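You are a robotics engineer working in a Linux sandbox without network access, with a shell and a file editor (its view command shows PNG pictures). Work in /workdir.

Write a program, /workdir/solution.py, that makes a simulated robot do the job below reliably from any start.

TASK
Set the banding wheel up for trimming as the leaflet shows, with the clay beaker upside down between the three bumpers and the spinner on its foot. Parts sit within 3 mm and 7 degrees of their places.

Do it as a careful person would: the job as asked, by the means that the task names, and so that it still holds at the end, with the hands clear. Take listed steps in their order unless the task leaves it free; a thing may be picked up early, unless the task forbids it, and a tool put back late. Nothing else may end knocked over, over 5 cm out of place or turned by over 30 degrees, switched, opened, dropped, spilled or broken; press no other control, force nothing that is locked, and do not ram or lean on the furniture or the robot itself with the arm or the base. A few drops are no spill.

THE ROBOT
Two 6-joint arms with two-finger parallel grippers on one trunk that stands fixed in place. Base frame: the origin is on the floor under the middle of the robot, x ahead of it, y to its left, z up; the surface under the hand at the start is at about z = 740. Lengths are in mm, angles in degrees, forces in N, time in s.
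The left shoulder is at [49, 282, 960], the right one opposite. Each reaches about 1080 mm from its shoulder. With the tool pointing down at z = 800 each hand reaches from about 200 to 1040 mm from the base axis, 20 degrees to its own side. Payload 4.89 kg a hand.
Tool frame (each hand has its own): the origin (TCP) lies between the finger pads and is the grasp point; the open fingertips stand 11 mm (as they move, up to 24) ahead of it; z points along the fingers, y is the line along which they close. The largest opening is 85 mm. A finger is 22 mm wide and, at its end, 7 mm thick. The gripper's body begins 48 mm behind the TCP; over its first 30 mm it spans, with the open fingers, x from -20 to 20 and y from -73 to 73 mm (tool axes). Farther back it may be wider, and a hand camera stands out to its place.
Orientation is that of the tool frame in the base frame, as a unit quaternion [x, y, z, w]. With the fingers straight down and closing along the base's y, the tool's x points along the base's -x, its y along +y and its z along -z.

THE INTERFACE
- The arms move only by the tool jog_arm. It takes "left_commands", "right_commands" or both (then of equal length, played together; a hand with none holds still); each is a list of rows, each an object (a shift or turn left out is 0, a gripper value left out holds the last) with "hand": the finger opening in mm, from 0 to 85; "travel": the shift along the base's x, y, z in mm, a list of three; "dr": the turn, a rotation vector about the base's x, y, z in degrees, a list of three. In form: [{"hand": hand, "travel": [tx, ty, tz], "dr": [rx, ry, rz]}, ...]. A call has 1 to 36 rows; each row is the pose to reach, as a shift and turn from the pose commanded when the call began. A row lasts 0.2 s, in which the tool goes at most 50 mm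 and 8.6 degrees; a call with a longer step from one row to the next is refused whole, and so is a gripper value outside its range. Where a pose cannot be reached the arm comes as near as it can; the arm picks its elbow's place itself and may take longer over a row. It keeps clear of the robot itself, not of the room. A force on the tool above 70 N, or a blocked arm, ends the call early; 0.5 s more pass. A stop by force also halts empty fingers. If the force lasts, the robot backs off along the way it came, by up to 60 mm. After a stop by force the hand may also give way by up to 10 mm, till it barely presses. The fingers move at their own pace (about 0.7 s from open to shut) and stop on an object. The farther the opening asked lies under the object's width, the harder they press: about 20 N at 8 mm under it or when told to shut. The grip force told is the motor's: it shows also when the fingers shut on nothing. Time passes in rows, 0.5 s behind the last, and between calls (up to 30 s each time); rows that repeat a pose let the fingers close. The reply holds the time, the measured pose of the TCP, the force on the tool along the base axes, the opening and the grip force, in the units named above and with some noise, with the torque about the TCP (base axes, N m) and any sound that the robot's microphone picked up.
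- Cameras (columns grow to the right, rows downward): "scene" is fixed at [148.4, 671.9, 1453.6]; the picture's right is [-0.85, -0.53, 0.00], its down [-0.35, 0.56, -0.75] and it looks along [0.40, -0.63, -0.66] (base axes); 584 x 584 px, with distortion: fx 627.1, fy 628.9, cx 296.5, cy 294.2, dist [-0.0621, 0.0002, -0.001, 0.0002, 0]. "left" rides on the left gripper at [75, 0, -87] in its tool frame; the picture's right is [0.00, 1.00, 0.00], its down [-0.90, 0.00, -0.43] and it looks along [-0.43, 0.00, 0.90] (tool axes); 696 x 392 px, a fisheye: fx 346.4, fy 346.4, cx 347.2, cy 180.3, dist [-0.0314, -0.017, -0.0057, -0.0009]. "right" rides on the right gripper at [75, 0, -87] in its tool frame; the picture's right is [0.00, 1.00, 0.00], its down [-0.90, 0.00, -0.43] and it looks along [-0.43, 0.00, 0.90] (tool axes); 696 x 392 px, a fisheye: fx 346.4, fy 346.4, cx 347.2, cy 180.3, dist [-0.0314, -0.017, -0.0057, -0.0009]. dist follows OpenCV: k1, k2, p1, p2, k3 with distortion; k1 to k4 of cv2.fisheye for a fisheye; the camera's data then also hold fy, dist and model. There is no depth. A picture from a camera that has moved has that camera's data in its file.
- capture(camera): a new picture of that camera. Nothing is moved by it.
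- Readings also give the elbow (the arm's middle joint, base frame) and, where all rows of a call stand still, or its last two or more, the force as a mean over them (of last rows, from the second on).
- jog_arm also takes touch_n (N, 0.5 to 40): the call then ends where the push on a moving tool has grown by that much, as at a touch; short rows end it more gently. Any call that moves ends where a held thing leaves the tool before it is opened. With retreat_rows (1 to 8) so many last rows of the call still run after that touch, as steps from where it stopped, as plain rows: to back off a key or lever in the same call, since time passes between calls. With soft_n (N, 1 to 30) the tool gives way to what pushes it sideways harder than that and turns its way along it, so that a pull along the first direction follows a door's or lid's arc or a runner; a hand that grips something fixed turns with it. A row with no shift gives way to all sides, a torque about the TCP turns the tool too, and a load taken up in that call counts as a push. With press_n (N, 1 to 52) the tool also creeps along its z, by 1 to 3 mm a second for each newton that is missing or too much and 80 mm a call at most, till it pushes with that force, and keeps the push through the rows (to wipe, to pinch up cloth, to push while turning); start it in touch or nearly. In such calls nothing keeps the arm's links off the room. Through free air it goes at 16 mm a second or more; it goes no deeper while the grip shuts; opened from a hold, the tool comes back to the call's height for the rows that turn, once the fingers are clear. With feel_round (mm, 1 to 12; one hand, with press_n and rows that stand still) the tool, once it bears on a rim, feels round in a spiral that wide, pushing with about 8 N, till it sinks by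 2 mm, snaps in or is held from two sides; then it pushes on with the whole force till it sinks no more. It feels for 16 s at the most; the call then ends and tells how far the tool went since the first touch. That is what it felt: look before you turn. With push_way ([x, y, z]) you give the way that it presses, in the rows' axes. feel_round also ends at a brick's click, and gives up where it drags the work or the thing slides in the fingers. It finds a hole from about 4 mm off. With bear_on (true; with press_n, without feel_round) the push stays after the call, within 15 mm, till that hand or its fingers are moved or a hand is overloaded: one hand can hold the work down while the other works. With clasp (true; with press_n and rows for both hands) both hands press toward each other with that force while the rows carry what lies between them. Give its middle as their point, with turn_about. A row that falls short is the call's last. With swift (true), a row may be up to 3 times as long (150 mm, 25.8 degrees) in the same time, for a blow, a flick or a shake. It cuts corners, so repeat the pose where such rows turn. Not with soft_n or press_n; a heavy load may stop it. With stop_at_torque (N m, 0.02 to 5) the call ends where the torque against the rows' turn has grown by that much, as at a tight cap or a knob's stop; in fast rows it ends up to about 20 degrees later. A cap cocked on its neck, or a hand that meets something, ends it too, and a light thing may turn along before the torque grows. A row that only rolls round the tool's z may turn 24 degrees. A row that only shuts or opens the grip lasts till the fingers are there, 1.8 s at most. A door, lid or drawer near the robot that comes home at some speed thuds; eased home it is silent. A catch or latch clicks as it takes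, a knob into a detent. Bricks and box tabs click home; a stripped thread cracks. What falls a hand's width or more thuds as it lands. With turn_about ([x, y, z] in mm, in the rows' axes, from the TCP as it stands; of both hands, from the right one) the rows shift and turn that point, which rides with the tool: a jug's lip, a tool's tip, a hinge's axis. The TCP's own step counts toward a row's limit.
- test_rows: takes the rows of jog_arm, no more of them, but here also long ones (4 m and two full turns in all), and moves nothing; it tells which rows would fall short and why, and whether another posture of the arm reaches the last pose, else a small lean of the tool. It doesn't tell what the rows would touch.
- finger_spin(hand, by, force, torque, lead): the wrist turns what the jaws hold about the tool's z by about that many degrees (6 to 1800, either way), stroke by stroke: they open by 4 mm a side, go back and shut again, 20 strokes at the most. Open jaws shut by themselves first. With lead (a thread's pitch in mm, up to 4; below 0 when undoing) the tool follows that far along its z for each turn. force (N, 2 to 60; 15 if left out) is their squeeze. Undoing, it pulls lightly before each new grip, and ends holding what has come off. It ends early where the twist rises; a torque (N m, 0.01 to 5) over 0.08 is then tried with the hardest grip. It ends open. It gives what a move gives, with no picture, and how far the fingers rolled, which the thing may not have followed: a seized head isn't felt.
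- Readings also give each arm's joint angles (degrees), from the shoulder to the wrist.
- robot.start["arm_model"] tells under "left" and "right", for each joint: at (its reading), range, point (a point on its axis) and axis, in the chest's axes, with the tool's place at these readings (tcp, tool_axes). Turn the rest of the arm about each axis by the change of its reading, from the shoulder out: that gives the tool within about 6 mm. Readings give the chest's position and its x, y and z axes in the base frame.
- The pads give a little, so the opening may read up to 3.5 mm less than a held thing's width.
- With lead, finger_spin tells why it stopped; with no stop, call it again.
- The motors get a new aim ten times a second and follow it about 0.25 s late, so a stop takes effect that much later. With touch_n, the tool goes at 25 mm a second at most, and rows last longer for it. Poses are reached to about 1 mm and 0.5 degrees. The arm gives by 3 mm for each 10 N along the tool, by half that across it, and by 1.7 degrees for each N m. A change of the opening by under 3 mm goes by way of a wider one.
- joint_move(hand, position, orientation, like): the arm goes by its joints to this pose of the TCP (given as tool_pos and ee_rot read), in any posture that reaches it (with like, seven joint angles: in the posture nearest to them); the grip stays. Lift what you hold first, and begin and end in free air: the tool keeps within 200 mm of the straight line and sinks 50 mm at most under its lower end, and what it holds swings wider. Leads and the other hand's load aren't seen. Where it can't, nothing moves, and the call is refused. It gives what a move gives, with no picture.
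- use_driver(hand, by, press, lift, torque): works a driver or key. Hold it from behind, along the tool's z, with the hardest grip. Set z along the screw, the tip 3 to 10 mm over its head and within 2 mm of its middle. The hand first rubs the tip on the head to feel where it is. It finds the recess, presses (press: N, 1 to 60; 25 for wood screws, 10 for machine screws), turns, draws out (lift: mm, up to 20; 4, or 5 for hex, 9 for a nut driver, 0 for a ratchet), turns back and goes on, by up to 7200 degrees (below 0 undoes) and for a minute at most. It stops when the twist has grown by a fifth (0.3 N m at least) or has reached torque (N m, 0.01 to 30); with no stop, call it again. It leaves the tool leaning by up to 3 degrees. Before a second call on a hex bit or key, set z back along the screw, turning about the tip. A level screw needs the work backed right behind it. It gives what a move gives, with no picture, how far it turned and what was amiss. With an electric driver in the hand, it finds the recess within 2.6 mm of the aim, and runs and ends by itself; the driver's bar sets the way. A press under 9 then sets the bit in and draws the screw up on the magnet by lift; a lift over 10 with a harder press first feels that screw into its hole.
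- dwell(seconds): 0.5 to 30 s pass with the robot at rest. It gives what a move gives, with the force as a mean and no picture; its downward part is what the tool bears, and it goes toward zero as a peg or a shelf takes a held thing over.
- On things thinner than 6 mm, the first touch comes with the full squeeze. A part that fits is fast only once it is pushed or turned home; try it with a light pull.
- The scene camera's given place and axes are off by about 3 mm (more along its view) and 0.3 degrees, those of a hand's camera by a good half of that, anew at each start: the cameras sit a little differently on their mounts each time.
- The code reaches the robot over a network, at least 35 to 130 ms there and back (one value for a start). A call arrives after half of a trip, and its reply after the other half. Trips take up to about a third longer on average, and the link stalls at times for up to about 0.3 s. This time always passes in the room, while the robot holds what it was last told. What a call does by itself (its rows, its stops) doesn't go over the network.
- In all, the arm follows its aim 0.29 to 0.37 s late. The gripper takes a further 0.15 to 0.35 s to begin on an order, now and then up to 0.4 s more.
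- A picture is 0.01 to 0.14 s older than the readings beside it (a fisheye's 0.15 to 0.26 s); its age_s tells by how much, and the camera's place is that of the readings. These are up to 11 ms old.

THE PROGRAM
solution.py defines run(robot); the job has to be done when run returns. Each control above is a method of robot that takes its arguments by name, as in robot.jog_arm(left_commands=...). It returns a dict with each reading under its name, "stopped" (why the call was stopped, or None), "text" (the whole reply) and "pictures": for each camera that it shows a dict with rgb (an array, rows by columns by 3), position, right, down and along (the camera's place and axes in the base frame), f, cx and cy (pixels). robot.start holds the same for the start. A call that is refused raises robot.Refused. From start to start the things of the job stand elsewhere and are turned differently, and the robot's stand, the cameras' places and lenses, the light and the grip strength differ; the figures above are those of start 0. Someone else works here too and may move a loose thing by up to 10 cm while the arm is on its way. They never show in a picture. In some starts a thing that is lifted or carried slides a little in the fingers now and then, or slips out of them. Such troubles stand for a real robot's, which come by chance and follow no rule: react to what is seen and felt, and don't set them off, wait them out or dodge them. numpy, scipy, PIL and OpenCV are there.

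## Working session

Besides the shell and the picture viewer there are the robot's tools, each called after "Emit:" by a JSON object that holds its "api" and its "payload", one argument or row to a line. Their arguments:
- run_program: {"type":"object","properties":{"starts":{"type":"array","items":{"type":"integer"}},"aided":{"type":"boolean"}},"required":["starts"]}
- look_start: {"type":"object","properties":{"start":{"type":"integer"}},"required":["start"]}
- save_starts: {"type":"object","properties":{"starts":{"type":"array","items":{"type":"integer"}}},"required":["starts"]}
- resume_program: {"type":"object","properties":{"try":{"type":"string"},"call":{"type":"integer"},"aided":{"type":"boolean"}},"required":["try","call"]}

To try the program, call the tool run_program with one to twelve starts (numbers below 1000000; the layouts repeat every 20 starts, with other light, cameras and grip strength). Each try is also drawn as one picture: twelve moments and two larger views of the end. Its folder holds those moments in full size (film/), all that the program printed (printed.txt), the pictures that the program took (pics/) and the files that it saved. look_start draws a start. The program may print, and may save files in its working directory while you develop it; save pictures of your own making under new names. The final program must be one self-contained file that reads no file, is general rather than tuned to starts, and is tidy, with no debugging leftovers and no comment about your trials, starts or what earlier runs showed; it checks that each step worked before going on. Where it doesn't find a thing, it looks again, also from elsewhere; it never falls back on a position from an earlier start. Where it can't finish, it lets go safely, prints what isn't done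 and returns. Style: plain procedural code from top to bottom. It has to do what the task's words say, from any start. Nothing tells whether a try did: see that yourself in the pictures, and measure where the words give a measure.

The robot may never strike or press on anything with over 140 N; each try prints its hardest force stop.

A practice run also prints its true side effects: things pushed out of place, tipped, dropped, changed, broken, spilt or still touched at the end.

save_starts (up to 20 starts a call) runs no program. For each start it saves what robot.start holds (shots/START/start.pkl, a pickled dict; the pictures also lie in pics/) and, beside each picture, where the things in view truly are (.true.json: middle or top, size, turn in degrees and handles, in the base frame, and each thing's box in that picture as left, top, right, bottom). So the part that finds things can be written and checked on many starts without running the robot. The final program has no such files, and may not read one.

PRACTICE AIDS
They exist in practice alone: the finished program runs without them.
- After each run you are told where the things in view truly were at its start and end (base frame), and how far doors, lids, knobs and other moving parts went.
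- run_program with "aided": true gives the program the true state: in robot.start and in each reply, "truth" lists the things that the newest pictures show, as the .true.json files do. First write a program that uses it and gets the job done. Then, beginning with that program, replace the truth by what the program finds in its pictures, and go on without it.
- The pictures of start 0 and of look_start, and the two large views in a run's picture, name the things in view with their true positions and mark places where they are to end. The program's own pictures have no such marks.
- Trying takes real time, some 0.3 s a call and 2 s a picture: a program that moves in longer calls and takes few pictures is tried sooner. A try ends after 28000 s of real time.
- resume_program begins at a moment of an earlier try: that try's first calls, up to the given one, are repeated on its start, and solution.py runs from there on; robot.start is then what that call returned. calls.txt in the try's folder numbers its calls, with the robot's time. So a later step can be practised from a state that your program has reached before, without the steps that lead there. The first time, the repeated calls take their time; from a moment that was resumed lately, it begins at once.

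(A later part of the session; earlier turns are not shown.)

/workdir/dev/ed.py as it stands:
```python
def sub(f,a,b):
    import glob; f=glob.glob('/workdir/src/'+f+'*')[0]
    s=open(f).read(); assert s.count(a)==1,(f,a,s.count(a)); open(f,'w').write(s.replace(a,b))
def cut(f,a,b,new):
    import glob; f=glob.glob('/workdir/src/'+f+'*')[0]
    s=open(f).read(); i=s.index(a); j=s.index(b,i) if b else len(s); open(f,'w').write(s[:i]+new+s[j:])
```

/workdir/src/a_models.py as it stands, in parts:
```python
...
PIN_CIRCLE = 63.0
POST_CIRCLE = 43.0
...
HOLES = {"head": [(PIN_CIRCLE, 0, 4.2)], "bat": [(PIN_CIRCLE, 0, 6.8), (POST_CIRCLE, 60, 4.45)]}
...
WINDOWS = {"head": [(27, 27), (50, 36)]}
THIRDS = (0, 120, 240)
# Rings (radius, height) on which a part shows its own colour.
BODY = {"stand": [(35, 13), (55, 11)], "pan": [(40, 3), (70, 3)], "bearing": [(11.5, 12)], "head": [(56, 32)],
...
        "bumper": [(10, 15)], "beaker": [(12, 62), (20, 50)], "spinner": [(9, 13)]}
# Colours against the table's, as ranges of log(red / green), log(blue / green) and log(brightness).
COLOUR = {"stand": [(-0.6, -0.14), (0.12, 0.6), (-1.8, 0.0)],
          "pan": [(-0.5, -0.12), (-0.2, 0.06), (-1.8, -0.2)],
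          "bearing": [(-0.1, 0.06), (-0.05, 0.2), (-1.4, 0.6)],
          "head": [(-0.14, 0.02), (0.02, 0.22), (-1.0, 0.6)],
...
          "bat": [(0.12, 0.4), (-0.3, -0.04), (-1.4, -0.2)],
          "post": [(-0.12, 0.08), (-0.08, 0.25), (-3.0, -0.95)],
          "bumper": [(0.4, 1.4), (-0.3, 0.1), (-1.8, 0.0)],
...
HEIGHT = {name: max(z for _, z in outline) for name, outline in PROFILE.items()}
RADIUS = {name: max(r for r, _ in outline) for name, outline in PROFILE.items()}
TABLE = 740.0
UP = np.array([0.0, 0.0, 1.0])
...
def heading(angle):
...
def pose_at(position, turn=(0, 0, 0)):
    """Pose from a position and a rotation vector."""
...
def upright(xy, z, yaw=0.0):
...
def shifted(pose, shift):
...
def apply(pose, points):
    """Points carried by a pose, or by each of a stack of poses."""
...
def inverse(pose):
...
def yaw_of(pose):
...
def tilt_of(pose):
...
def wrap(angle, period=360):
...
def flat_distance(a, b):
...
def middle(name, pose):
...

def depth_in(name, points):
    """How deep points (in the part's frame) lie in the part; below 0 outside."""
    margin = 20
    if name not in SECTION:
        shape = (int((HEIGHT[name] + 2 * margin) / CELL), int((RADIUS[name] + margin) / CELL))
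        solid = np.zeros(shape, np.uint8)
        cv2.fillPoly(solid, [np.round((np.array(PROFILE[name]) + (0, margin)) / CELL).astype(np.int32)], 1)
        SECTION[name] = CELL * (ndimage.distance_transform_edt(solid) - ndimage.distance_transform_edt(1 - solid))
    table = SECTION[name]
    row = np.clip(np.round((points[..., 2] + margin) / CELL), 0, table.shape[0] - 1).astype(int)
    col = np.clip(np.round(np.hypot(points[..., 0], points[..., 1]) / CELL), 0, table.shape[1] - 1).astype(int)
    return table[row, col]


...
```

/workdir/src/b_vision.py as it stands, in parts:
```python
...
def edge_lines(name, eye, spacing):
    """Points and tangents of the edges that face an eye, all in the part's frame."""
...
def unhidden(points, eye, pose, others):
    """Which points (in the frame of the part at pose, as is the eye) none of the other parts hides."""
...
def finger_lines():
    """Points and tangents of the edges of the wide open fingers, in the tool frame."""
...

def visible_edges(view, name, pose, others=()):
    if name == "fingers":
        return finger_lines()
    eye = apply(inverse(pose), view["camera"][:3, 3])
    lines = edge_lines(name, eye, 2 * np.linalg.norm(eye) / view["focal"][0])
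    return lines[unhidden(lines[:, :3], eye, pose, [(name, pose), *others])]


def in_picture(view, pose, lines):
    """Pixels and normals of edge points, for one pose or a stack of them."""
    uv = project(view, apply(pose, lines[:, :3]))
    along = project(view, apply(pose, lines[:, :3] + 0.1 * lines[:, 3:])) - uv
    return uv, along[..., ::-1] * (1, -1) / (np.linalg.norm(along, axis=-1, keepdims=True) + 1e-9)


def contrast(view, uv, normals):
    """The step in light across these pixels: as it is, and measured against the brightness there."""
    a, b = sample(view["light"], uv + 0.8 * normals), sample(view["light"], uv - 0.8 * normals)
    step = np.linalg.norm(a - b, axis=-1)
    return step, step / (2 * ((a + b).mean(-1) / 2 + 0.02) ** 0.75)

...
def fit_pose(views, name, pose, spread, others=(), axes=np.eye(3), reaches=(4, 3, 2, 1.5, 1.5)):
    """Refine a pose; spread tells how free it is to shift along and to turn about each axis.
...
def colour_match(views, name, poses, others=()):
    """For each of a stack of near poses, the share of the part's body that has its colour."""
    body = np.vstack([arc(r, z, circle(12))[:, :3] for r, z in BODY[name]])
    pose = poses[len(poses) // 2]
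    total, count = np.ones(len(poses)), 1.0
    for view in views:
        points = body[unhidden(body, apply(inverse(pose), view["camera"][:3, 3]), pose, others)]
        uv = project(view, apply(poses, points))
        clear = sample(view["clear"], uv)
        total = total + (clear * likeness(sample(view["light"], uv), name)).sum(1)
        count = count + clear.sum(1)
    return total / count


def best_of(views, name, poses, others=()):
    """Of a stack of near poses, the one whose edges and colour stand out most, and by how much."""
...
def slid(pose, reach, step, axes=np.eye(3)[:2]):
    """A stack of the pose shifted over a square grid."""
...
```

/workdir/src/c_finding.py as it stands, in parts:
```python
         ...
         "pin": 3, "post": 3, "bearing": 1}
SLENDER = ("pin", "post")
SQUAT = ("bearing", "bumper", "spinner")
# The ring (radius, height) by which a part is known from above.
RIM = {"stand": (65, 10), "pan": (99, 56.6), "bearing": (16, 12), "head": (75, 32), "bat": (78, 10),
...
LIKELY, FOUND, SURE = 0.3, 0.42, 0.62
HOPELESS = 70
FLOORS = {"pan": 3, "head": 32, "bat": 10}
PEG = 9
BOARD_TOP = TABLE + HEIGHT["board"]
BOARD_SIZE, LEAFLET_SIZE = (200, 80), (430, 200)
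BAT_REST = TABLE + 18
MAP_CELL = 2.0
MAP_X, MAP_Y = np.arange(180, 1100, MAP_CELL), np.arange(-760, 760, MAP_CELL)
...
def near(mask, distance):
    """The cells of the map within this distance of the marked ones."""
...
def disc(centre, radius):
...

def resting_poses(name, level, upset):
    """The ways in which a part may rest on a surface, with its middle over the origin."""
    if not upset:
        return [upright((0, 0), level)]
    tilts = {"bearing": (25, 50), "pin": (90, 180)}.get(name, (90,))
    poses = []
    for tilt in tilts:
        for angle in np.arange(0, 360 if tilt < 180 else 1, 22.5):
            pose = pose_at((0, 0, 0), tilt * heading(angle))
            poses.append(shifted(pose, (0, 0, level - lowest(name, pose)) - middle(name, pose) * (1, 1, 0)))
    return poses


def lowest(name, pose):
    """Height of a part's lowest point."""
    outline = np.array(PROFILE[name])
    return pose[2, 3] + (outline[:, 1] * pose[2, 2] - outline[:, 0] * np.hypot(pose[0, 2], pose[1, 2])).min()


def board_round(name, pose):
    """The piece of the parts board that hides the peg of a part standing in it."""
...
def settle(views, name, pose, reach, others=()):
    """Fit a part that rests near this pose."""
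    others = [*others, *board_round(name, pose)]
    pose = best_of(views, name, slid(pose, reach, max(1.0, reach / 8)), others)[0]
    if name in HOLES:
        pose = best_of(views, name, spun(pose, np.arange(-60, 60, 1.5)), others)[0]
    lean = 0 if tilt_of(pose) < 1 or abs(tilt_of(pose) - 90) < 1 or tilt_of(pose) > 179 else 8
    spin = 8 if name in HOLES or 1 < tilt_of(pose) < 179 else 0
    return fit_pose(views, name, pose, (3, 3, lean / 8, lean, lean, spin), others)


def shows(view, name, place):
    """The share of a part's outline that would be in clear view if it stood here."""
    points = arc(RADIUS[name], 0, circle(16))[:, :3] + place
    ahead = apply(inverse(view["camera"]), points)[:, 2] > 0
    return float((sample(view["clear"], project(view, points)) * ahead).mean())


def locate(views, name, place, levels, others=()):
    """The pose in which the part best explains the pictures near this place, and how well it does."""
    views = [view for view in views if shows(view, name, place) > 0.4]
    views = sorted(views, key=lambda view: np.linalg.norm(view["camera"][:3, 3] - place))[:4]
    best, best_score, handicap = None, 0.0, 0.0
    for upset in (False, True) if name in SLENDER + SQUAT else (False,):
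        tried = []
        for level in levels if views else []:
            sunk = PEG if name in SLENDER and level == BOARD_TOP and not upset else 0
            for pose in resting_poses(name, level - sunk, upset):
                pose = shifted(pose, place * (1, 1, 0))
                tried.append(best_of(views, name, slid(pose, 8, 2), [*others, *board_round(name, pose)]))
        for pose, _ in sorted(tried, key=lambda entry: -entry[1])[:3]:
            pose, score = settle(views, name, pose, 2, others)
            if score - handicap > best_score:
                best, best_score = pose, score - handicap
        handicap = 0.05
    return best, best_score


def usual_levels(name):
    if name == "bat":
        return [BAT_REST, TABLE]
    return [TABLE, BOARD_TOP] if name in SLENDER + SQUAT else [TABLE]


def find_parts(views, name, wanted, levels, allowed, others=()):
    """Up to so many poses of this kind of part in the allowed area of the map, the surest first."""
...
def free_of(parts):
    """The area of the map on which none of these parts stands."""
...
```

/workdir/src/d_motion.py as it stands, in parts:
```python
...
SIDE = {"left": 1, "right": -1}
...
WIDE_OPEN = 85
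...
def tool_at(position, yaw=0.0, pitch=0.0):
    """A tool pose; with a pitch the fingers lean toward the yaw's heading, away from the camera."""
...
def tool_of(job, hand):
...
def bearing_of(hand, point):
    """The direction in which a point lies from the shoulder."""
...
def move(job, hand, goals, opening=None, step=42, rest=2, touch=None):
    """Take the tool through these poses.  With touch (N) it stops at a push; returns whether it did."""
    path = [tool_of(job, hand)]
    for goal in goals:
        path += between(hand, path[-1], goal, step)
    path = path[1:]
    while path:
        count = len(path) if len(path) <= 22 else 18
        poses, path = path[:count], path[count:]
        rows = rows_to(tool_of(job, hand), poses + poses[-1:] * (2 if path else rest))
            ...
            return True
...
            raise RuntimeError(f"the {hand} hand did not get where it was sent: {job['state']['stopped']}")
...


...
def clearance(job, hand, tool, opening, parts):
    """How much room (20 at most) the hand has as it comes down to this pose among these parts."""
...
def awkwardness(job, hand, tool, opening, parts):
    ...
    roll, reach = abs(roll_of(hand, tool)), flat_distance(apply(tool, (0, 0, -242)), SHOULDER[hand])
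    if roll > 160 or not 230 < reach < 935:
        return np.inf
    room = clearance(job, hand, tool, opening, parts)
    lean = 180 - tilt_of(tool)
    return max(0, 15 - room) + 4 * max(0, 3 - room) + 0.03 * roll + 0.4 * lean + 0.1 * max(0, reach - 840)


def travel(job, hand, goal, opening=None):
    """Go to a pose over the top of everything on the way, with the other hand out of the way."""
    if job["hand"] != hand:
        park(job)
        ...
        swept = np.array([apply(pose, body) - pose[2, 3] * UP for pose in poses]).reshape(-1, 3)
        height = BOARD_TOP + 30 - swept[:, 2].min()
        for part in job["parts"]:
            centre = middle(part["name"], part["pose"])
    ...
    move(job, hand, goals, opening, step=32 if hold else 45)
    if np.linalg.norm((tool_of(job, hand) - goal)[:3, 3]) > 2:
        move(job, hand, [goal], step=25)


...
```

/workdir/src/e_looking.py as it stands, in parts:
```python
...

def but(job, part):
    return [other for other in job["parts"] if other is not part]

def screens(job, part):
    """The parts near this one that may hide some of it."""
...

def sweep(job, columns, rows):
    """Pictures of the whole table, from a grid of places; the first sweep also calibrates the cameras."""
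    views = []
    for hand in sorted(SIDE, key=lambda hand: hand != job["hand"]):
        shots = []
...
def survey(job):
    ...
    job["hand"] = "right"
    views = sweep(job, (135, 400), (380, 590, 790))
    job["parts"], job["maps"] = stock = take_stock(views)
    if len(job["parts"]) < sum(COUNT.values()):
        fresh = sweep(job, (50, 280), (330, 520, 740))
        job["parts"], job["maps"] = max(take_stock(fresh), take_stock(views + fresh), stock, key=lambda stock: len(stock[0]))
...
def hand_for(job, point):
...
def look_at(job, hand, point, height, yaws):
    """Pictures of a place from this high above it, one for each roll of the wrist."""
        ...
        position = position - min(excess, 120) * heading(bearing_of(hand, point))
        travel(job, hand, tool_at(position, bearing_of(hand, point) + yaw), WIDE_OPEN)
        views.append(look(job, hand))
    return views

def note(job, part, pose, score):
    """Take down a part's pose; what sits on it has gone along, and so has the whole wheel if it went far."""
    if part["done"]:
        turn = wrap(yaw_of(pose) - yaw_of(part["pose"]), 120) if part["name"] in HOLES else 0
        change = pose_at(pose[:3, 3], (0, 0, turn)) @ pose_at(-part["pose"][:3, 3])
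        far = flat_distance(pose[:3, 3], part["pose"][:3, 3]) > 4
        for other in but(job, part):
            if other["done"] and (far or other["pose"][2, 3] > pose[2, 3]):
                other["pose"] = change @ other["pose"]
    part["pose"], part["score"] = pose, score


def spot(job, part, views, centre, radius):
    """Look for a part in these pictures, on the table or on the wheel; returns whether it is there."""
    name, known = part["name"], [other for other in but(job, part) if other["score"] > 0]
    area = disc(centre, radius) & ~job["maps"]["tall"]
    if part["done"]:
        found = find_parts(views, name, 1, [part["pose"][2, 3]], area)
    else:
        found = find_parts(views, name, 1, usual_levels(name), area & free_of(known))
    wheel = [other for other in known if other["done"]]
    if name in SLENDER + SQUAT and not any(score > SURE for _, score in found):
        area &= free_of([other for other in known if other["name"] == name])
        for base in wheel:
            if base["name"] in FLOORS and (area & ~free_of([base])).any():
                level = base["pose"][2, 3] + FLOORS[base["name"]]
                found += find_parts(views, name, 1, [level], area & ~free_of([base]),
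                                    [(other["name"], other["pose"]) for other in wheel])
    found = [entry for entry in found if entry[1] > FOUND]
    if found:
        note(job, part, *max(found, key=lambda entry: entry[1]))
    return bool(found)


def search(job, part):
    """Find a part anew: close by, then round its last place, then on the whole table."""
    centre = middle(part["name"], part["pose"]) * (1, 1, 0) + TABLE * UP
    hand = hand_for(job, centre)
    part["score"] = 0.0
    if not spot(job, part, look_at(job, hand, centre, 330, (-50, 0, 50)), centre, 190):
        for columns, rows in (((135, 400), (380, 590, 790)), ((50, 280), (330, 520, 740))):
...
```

```bash
cd /workdir && cp -r src src_v1
cd dev && python3 - <<'EOF'
from ed import *
# ---- models
sub('a','(-3.0, -0.95)]','(-3.0, -0.75)]')
sub('a','THIRDS = (0, 120, 240)\n','''THIRDS = (0, 120, 240)
# Where a part goes: (its base, distance from the base's axis, first angle, height of its foot, depth of the fit).
SEATS = {"pan": ("stand", 0, 0, 20, 63), "bearing": ("pan", 0, 0, 30, 33), "head": ("pan", 0, 0, 42, 21),
         "pin": ("head", PIN_CIRCLE, 0, 23, 9), "bat": ("head", 0, 0, 32, 16),
         "post": ("bat", POST_CIRCLE, 60, 1, 9), "bumper": ("bat", POST_CIRCLE, 60, 24, 20),
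         "beaker": ("bat", 0, 0, 10, 34), "spinner": ("beaker", 0, 0, 62, 4)}
STAGES = ["stand", *SEATS]
BULKY = ("pan", "head", "bat")
SLENDER = ("pin", "post")
SQUAT = ("bearing", "bumper", "spinner")
''')
sub('a','def depth_in(','''def seats_on_base(name):
    """The places of a part's foot, in the frame of its base."""
    _, distance, angle, height, _ = SEATS[name]
    return [distance * heading(angle + third) + height * UP for third in (THIRDS if distance else (0,))]


def depth_in(''')
sub('c','''SLENDER = ("pin", "post")
SQUAT = ("bearing", "bumper", "spinner")
''','')
# ---- vision
cut('b','def visible_edges(','def in_picture(','''def visible_edges(view, name, pose, others=()):
    """The edges of a part that a picture shows, with those of the small parts seated round on it."""
    if name == "fingers":
        return finger_lines()
    eye = apply(inverse(pose), view["camera"][:3, 3])
    spacing = 2 * np.linalg.norm(eye) / view["focal"][0]
    lines, solids = [edge_lines(name, eye, spacing)], [(name, pose)]
    for other, other_pose in others:
        if other in SLENDER + ("bumper",) and SEATS[other][0] == name:
            foot = apply(inverse(pose), other_pose[:3, 3])
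            if np.hypot(np.hypot(*foot[:2]) - SEATS[other][1], foot[2] - SEATS[other][3]) < 6:
                seat = min(seats_on_base(other), key=lambda seat: flat_distance(seat, foot))
                lines.append(edge_lines(other, eye - seat, spacing) + (*seat, 0, 0, 0))
                other_pose = pose @ pose_at(seat)
        solids.append((other, other_pose))
    lines = np.vstack(lines)
    return lines[unhidden(lines[:, :3], eye, pose, solids)]


''')
sub('b','"""For each of a stack of near poses, the share of the part\'s body that has its colour."""','"""For each of a stack of near poses, how well (0 to 1) the part\'s body has its colour; some may glint."""')
sub('b','''        count = count + clear.sum(1)
    return total / count
''','''        count = count + clear.sum(1)
    return np.minimum(1, 1.3 * total / count)
''')
# ---- finding
sub('c','HOPELESS = 70\n','')
sub('c','FLOORS = {"pan": 3, "head": 32, "bat": 10}\n','''FLOORS = {"pan": 3, "head": 32, "bat": 10}
# The tilts at which a part may come to rest: first the usual ones, then those after a fall.
TILTS = {"stand": [(0,)], "pan": [(0,), (6, 14)], "head": [(0,), (6, 14)], "bat": [(0,), (6, 14)],
         "pin": [(0,), (90,), (60, 120)], "post": [(0,), (90,), (70, 110)], "beaker": [(0,), (90,)],
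         "bearing": [(0,), (25, 50, 90)], "bumper": [(0,), (25, 50, 90)], "spinner": [(0,), (25, 50, 90)]}
''')
cut('c','def resting_poses','def lowest(','''def resting_poses(name, level, tilt):
    """The ways in which a part may rest on a surface at this tilt, with its middle over the origin."""
    if tilt == 0:
        return [upright((0, 0), level - PEG * (name in SLENDER and level == BOARD_TOP))]
    poses = [pose_at((0, 0, 0), tilt * heading(angle)) for angle in np.arange(0, 360, 22.5)]
    return [shifted(pose, (0, 0, level - lowest(name, pose)) - middle(name, pose) * (1, 1, 0)) for pose in poses]


''')
cut('c','''    lean = 0 if tilt_of(pose) < 1''','def shows(','''    lean = 8 if abs(wrap(tilt_of(pose), 90)) > 1 else 0
    spin = 8 if name in HOLES or tilt_of(pose) > 1 else 0
    return fit_pose(views, name, pose, (3, 3, lean / 4, lean, lean, spin), others)


''')
cut('c','''    best, best_score, handicap = None''','def usual_levels','''    best, best_score = None, 0.0
    for rank, tilts in enumerate(TILTS[name] if views else []):
        poses = [shifted(pose, place * (1, 1, 0)) for level in levels for tilt in tilts
                 for pose in resting_poses(name, level, tilt)]
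        reach = 12 if RADIUS[name] > 20 else 8
        tried = [best_of(views, name, slid(pose, reach, 2), [*others, *board_round(name, pose)]) for pose in poses]
        for pose, _ in sorted(tried, key=lambda entry: -entry[1])[:3]:
            pose, score = settle(views, name, pose, 2, others)
            if score - 0.05 * rank > best_score:
                best, best_score = pose, score - 0.05 * rank
        if best_score > 0.8:
            break
    return best, best_score


''')
# ---- motion
sub('d','''    if roll > 160 or not 230 < reach < 935:
        return np.inf
    room = clearance(job, hand, tool, opening, parts)
    lean = 180 - tilt_of(tool)
''','''    lean = 180 - tilt_of(tool)
    if roll > 160 or lean > 62 or not 230 < reach < 935:
        return np.inf
    room = clearance(job, hand, tool, opening, parts)
    if room < 0:
        return np.inf
''')
sub('d','def travel(','''def raised(job, hand, tool, opening, parts):
    """A tool pose, lifted as far as it takes to have room all round."""
    for lift in range(0, 120, 10):
        if clearance(job, hand, shifted(tool, lift * UP), opening, parts) > 12:
            break
    return shifted(tool, lift * UP)


def travel(''')
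sub('d','''        height = BOARD_TOP + 30 - swept[:, 2].min()
''','''        height = TABLE + HEIGHT["stand"] + 10 - swept[:, 2].min()
''')
sub('d','''    if np.linalg.norm((tool_of(job, hand) - goal)[:3, 3]) > 2:
        move(job, hand, [goal], step=25)''','''    if np.linalg.norm((tool_of(job, hand) - goal)[:3, 3]) > 2 and move(job, hand, [goal], step=10, touch=10):
        raise RuntimeError(f"the {hand} hand met something on its way down")''')
sub('d','''        if job["state"]["stopped"] or np.linalg.norm((tool_of(job, hand) - poses[-1])[:3, 3]) > 20:''','''        miss = tool_of(job, hand) - poses[-1]
        if job["state"]["stopped"] or np.linalg.norm(miss[:3, 3]) > 20 or np.abs(miss[:3, :3]).max() > 0.1:''')
# ---- looking
sub('e','''def screens(job, part):''','''def stage(part):
    return STAGES.index(part["name"])


def wheel(job):
    """The parts that are in their seats, from the stand up."""
    return sorted((part for part in job["parts"] if part["done"]), key=stage)


def screens(job, part):''')
sub('e','def sweep(job, columns, rows):','def sweep(job, number):')
sub('e','''    views = []
    for hand in sorted(SIDE''','''    (columns, rows), views = SWEEPS[number], []
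    for hand in sorted(SIDE''')
sub('e','def but(job','''# Two grids from which the whole table shows: (distances to the hand's own side, distances ahead).
SWEEPS = [((135, 400), (380, 590, 790)), ((50, 280), (330, 520, 740))]


def but(job''')
sub('e','views = sweep(job, (135, 400), (380, 590, 790))','views = sweep(job, 0)')
sub('e','fresh = sweep(job, (50, 280), (330, 520, 740))','fresh = sweep(job, 1)')
sub('e','''        travel(job, hand, tool_at(position, bearing_of(hand, point) + yaw), WIDE_OPEN)
''','''        goal = raised(job, hand, tool_at(position, bearing_of(hand, point) + yaw), WIDE_OPEN, job["parts"])
        travel(job, hand, goal, WIDE_OPEN)
''')
cut('e','def note(',None,'''def note(job, part, pose, score):
    """Take down a part's pose; the whole wheel moves with its pan, and all that turns with the head or the bat."""
    name = part["name"]
    if part["done"] and (name in HOLES or name == "pan" and flat_distance(pose[:3, 3], part["pose"][:3, 3]) > 3):
        turn = wrap(yaw_of(pose) - yaw_of(part["pose"]), 120) if name in HOLES else 0
        change = pose_at(pose[:3, 3], (0, 0, turn)) @ pose_at(-part["pose"][:3, 3])
        for other in wheel(job)[3 if name in HOLES else 0:]:
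            other["pose"] = change @ other["pose"]
    part["pose"], part["score"] = pose, score


def spot(job, part, views, area):
    """Look for a part in an area of these pictures, on the table or on the wheel; returns whether it is there."""
    name, known = part["name"], [other for other in but(job, part) if other["score"] > 0]
    area = area & ~job["maps"]["tall"]
    if part["done"]:
        found = find_parts(views, name, 1, [part["pose"][2, 3]], area)
    else:
        low = [other for other in known if name not in BULKY or RADIUS[other["name"]] > 20]
        found = find_parts(views, name, 1, usual_levels(name), area & free_of(low))
        floors = [other for other in wheel(job) if other["name"] in FLOORS]
        if floors and not any(score > SURE for _, score in found):
            top = floors[-1]
            area = area & ~free_of([top]) & ~near(~free_of([other for other in wheel(job) if other["name"] == name]), 6)
            if area.any():
                found += find_parts(views, name, 1, [top["pose"][2, 3] + FLOORS[top["name"]]], area,
                                    [(other["name"], other["pose"]) for other in wheel(job)])
    found = [entry for entry in found if entry[1] > FOUND]
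    if found:
        note(job, part, *max(found, key=lambda entry: entry[1]))
    return bool(found)


def inspect(job, part):
    """Make sure how a part rests, from close by and from two sides; returns whether it is there."""
    centre = middle(part["name"], part["pose"])
    views = look_at(job, hand_for(job, centre), centre, 190 + RADIUS[part["name"]], (-45, 45))
    part["score"] = 0.0
    return spot(job, part, views, disc(centre, 35))


def search(job, part):
    """Find a part anew: round its last place, round the wheel, then on the whole table; returns whether it did."""
    area = free_of([])
    for where in (middle(part["name"], part["pose"]), wheel(job)[0]["pose"][:3, 3], 0, 1):
        if isinstance(where, int):
            views, reach = sweep(job, where), True
        else:
            centre = np.array([*np.clip(where[:2], (300, -550), (900, 550)), TABLE])
            views, reach = look_at(job, hand_for(job, centre), centre, 340, (-60, 0, 60)), disc(centre, 210)
        for _ in range(2):
            if not spot(job, part, views, area & reach):
                break
            area &= ~disc(middle(part["name"], part["pose"]), 10)
            if inspect(job, part):
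                return True
    return False


def confirm(job, part, views, reach):
    """Bring a part's pose up to date from pictures; returns whether it is still about where it was."""
    pose, score = settle(views, part["name"], part["pose"], reach, screens(job, part))
    if score > FOUND:
        note(job, part, pose, score)
    return score > FOUND


def review(job, hand):
    """Look the wheel over from two sides; returns whether it stands as it was left."""
    built = wheel(job)
    names, base = [part["name"] for part in built], built[:2][-1]
    views = look_at(job, hand, base["pose"][:3, 3] + 70 * UP, 220, (-45, 45))
    if not confirm(job, base, views, 6):
        base["score"] = 0.0
        return False
    for part in built[2:]:
        if COVERS.get(part["name"]) not in names and not confirm(job, part, views, 3):
            part["done"], part["score"] = False, 0.0
    job["reviewed"] = True
    return len(wheel(job)) == len(built)
''')
sub('e','''# Two grids''','''# Parts that are out of sight once another is on.
COVERS = {"bearing": "head", "head": "bat", "pin": "bat", "post": "bumper"}
# Two grids''')
EOF
```

```text
(no output)
```

```bash
cd /workdir && ls -la . src dev && wc -l src/*.py && cat src/a_*.py
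```

```text
.:
total 108
drwxr-xr-x  9 agent agent  4096 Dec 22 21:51 .
drwxr-xr-x 22 root  root   4096 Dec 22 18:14 ..
drwxr-xr-x  2 agent agent  4096 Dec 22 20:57 dev
drwxr-xr-x  2 agent agent  4096 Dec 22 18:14 pics
drwxr-xr-x 34 agent agent  4096 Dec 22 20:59 runs
drwxr-xr-x 22 agent agent  4096 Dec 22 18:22 shots
-rw-r--r--  1 agent agent 68963 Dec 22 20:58 solution.py
drwxr-xr-x  2 agent agent  4096 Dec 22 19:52 src
drwxr-xr-x  2 agent agent  4096 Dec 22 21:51 src_v1
drwxr-xr-x  3 agent agent  4096 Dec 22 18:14 start0

dev:
total 224
drwxr-xr-x 2 agent agent  4096 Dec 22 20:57 .
drwxr-xr-x 9 agent agent  4096 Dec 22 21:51 ..
-rw-r--r-- 1 agent agent   318 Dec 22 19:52 build.py
-rw-r--r-- 1 agent agent 46387 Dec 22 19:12 bundle.pkl
-rw-r--r-- 1 agent agent  6079 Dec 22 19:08 bundle.py
-rw-r--r-- 1 agent agent  9688 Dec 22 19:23 cal.pkl
-rw-r--r-- 1 agent agent  1098 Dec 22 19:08 cal.py
-rw-r--r-- 1 agent agent 75275 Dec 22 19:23 col.pkl
-rw-r--r-- 1 agent agent  2072 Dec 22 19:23 col.py
-rw-r--r-- 1 agent agent  3808 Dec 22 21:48 data.py
-rw-r--r-- 1 agent agent   345 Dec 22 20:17 ed.py
-rw-r--r-- 1 agent agent  1285 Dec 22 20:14 find.py
-rw-r--r-- 1 agent agent   322 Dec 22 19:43 findall.sh
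-rw-r--r-- 1 agent agent  3054 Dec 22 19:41 fing.py
-rw-r--r-- 1 agent agent  2543 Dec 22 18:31 geo.py
-rw-r--r-- 1 agent agent  2534 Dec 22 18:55 lib.py
-rw-r--r-- 1 agent agent   755 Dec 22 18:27 mont.py
-rw-r--r-- 1 agent agent   977 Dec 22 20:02 show.py
-rw-r--r-- 1 agent agent   421 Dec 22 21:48 t.py
-rw-r--r-- 1 agent agent  4101 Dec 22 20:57 tail.py
-rw-r--r-- 1 agent agent   254 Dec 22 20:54 tr.sh
-rw-r--r-- 1 agent agent   764 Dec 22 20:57 trk.py
-rw-r--r-- 1 agent agent   547 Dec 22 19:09 zoom.py

src:
total 88
drwxr-xr-x 2 agent agent  4096 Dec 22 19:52 .
drwxr-xr-x 9 agent agent  4096 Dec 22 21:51 ..
-rw-r--r-- 1 agent agent  7493 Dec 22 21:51 a_models.py
-rw-r--r-- 1 agent agent 14129 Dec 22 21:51 b_vision.py
-rw-r--r-- 1 agent agent 12346 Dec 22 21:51 c_finding.py
-rw-r--r-- 1 agent agent  9563 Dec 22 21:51 d_motion.py
-rw-r--r-- 1 agent agent  8116 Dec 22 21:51 e_looking.py
-rw-r--r-- 1 agent agent 16611 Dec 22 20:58 f_handling.py
  165 src/a_models.py
  279 src/b_vision.py
  252 src/c_finding.py
  204 src/d_motion.py
  175 src/e_looking.py
  346 src/f_handling.py
 1421 total
"""Set the banding wheel up for trimming, in the order of the leaflet.

Lengths are in mm and angles in degrees.  The pose of a part or of a tool is a
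4 x 4 matrix; a part's origin is the middle of its foot and its z is its axis.
"""
import cv2
import numpy as np
from scipy import ndimage
from scipy.spatial.transform import Rotation

# ---------------------------------------------------------------- the parts

# Outlines (radius, height) of the turned parts, from the foot outward and up.
PROFILE = {
    "stand": [(0, 0), (65, 0), (65, 10), (63.7, 11), (17, 14), (17, 48.2), (15, 50),
              (6, 50), (6, 80), (3.7, 83.2), (0, 83.2)],
    "pan": [(17.8, 0), (88, 0), (92.8, 2), (100, 56.6), (97, 56.6), (89, 6), (86, 3),
            (21.5, 3), (21.5, 23), (20.5, 24), (17.8, 24), (17.8, 0)],
    "bearing": [(7, 0), (16, 0), (16, 11.3), (15.3, 12), (7, 12), (7, 0)],
    "head": [(0, 0), (20, 0), (20, 22), (75, 22), (75, 32), (0, 32)],
    "pin": [(0, 0), (3, 0), (4, 1.5), (4, 9), (6, 9), (6, 22.3), (4.2, 25), (0, 25)],
    "bat": [(20.7, 0), (78, 0), (78, 10), (20.7, 10), (20.7, 0)],
    "post": [(0, 0), (3, 0), (4, 1.5), (4, 9), (7, 9), (7, 23), (4, 23), (4, 41), (2.8, 43), (0, 43)],
    "bumper": [(5, 0), (13, 0), (14, 1.4), (14, 14.6), (13, 16), (6, 16), (5, 15.4), (5, 0)],
    "beaker": [(0, 0), (28, 0), (28, 51), (26.5, 58.4), (22.5, 66), (18, 66), (18, 62), (0, 62)],
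    "spinner": [(0, 0), (15.5, 0), (15.5, 13), (14.7, 14), (0, 14)],
    "board": [(0, 0), (25, 0), (25, 15), (0, 15)],
}
# Corners of the outline that show as a sharp line also where they are no silhouette.
CREASES = {"stand": [4, 5, 9], "bearing": [4], "head": [4], "bat": [2, 3], "beaker": [5]}
PIN_CIRCLE = 63.0
POST_CIRCLE = 43.0
# Holes in the top face: (circle they lie on, angle of the first of three, radius).
HOLES = {"head": [(PIN_CIRCLE, 0, 4.2)], "bat": [(PIN_CIRCLE, 0, 6.8), (POST_CIRCLE, 60, 4.45)]}
# Arcs of the head's three windows: (radius, half of the angle that they span).
WINDOWS = {"head": [(27, 27), (50, 36)]}
THIRDS = (0, 120, 240)
# Where a part goes: (its base, distance from the base's axis, first angle, height of its foot, depth of the fit).
SEATS = {"pan": ("stand", 0, 0, 20, 63), "bearing": ("pan", 0, 0, 30, 33), "head": ("pan", 0, 0, 42, 21),
         "pin": ("head", PIN_CIRCLE, 0, 23, 9), "bat": ("head", 0, 0, 32, 16),
         "post": ("bat", POST_CIRCLE, 60, 1, 9), "bumper": ("bat", POST_CIRCLE, 60, 24, 20),
         "beaker": ("bat", 0, 0, 10, 34), "spinner": ("beaker", 0, 0, 62, 4)}
STAGES = ["stand", *SEATS]
BULKY = ("pan", "head", "bat")
SLENDER = ("pin", "post")
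SQUAT = ("bearing", "bumper", "spinner")
# Rings (radius, height) on which a part shows its own colour.
BODY = {"stand": [(35, 13), (55, 11)], "pan": [(40, 3), (70, 3)], "bearing": [(11.5, 12)], "head": [(56, 32)],
        "pin": [(1.5, 4), (2.5, 13), (2.5, 20)], "bat": [(30, 10), (53, 10)], "post": [(3.5, 16), (1, 28), (1, 38)],
        "bumper": [(10, 15)], "beaker": [(12, 62), (20, 50)], "spinner": [(9, 13)]}
# Colours against the table's, as ranges of log(red / green), log(blue / green) and log(brightness).
COLOUR = {"stand": [(-0.6, -0.14), (0.12, 0.6), (-1.8, 0.0)],
          "pan": [(-0.5, -0.12), (-0.2, 0.06), (-1.8, -0.2)],
          "bearing": [(-0.1, 0.06), (-0.05, 0.2), (-1.4, 0.6)],
          "head": [(-0.14, 0.02), (0.02, 0.22), (-1.0, 0.6)],
          "pin": [(0.08, 0.45), (-1.2, -0.33), (-2.5, 0.2)],
          "bat": [(0.12, 0.4), (-0.3, -0.04), (-1.4, -0.2)],
          "post": [(-0.12, 0.08), (-0.08, 0.25), (-3.0, -0.75)],
          "bumper": [(0.4, 1.4), (-0.3, 0.1), (-1.8, 0.0)],
          "beaker": [(-0.04, 0.04), (-0.04, 0.12), (-0.9, 0.5)],
          "spinner": [(0.03, 0.35), (-1.4, -0.3), (-1.0, 0.3)],
          "wood": [(0.09, 0.35), (-0.4, -0.1), (-1.3, 0.1)],
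          "table": [(-0.03, 0.05), (-0.08, 0.05), (-0.8, 0.6)]}
# Edges of an open finger as its camera sees them, in the tool frame: (from, to, points to use).
FINGER_EDGES = [((9.7, 43, 9.5), (9.7, 49.3, 9.5), 8), ((8.2, 42.03, 9.5), (-7.7, 42.03, 9.5), 14),
                ((-9.7, 42.03, 7.5), (-9.7, 42.03, -25.5), 20), ((9.7, 50.3, 8.5), (9.7, 50.3, 2.5), 6),
                ((9.7, 45.2, 6.5), (9.7, 45.2, -23.5), 14)]

HEIGHT = {name: max(z for _, z in outline) for name, outline in PROFILE.items()}
RADIUS = {name: max(r for r, _ in outline) for name, outline in PROFILE.items()}

TABLE = 740.0
UP = np.array([0.0, 0.0, 1.0])
CELL = 0.25
SECTION = {}


# ---------------------------------------------------------------- geometry

def heading(angle):
    return np.array([np.cos(np.radians(angle)), np.sin(np.radians(angle)), 0.0])


def pose_at(position, turn=(0, 0, 0)):
    """Pose from a position and a rotation vector."""
    pose = np.eye(4)
    pose[:3, :3] = Rotation.from_rotvec(np.array(turn, float), degrees=True).as_matrix()
    pose[:3, 3] = position
    return pose


def upright(xy, z, yaw=0.0):
    return pose_at((xy[0], xy[1], z), (0, 0, yaw))


def shifted(pose, shift):
    return pose_at(shift) @ pose


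def apply(pose, points):
    """Points carried by a pose, or by each of a stack of poses."""
    shift = pose[:3, 3] if pose.ndim == 2 else pose[:, None, :3, 3]
    return np.asarray(points, float) @ np.swapaxes(pose[..., :3, :3], -1, -2) + shift


def inverse(pose):
    return np.linalg.inv(pose)


def yaw_of(pose):
    return np.degrees(np.arctan2(pose[1, 0], pose[0, 0]))


def tilt_of(pose):
    return np.degrees(np.arccos(np.clip(pose[2, 2], -1, 1)))


def wrap(angle, period=360):
    return (angle + period / 2) % period - period / 2


def flat_distance(a, b):
    return float(np.hypot(a[0] - b[0], a[1] - b[1]))


def middle(name, pose):
    return apply(pose, (0, 0, HEIGHT[name] / 2))


def seats_on_base(name):
    """The places of a part's foot, in the frame of its base."""
    _, distance, angle, height, _ = SEATS[name]
    return [distance * heading(angle + third) + height * UP for third in (THIRDS if distance else (0,))]


def depth_in(name, points):
    """How deep points (in the part's frame) lie in the part; below 0 outside."""
    margin = 20
    if name not in SECTION:
        shape = (int((HEIGHT[name] + 2 * margin) / CELL), int((RADIUS[name] + margin) / CELL))
        solid = np.zeros(shape, np.uint8)
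        cv2.fillPoly(solid, [np.round((np.array(PROFILE[name]) + (0, margin)) / CELL).astype(np.int32)], 1)
        SECTION[name] = CELL * (ndimage.distance_transform_edt(solid) - ndimage.distance_transform_edt(1 - solid))
    table = SECTION[name]
    row = np.clip(np.round((points[..., 2] + margin) / CELL), 0, table.shape[0] - 1).astype(int)
    col = np.clip(np.round(np.hypot(points[..., 0], points[..., 1]) / CELL), 0, table.shape[1] - 1).astype(int)
    return table[row, col]


def fingertip(gap):
    """How far the fingertips stand ahead of the TCP at this opening."""
    return np.sqrt(57.5 ** 2 - (gap / 2 - 5.5) ** 2) - 33


def gripper_blocks(gap):
    """Convex blocks in the tool frame, each as two end faces (z, half width in x, y from, y to)."""
    tip, y = fingertip(gap), gap / 2
    blocks = []
    for faces in ([(tip, 11, y, y + 7.5), (tip - 38, 11, y, y + 14)],
                  [(tip - 35, 14, y + 3, y + 29), (tip - 56, 20, y, y + 31)],
                  [(tip - 46, 20, y + 3, y + 31), (-78, 20, 6, 64)]):
        blocks.append(faces)
        blocks.append([(z, x, -b, -a) for z, x, a, b in faces])
    blocks.append([(-48, 20, -14, 14), (-78, 30, -38, 38)])
    return blocks
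```

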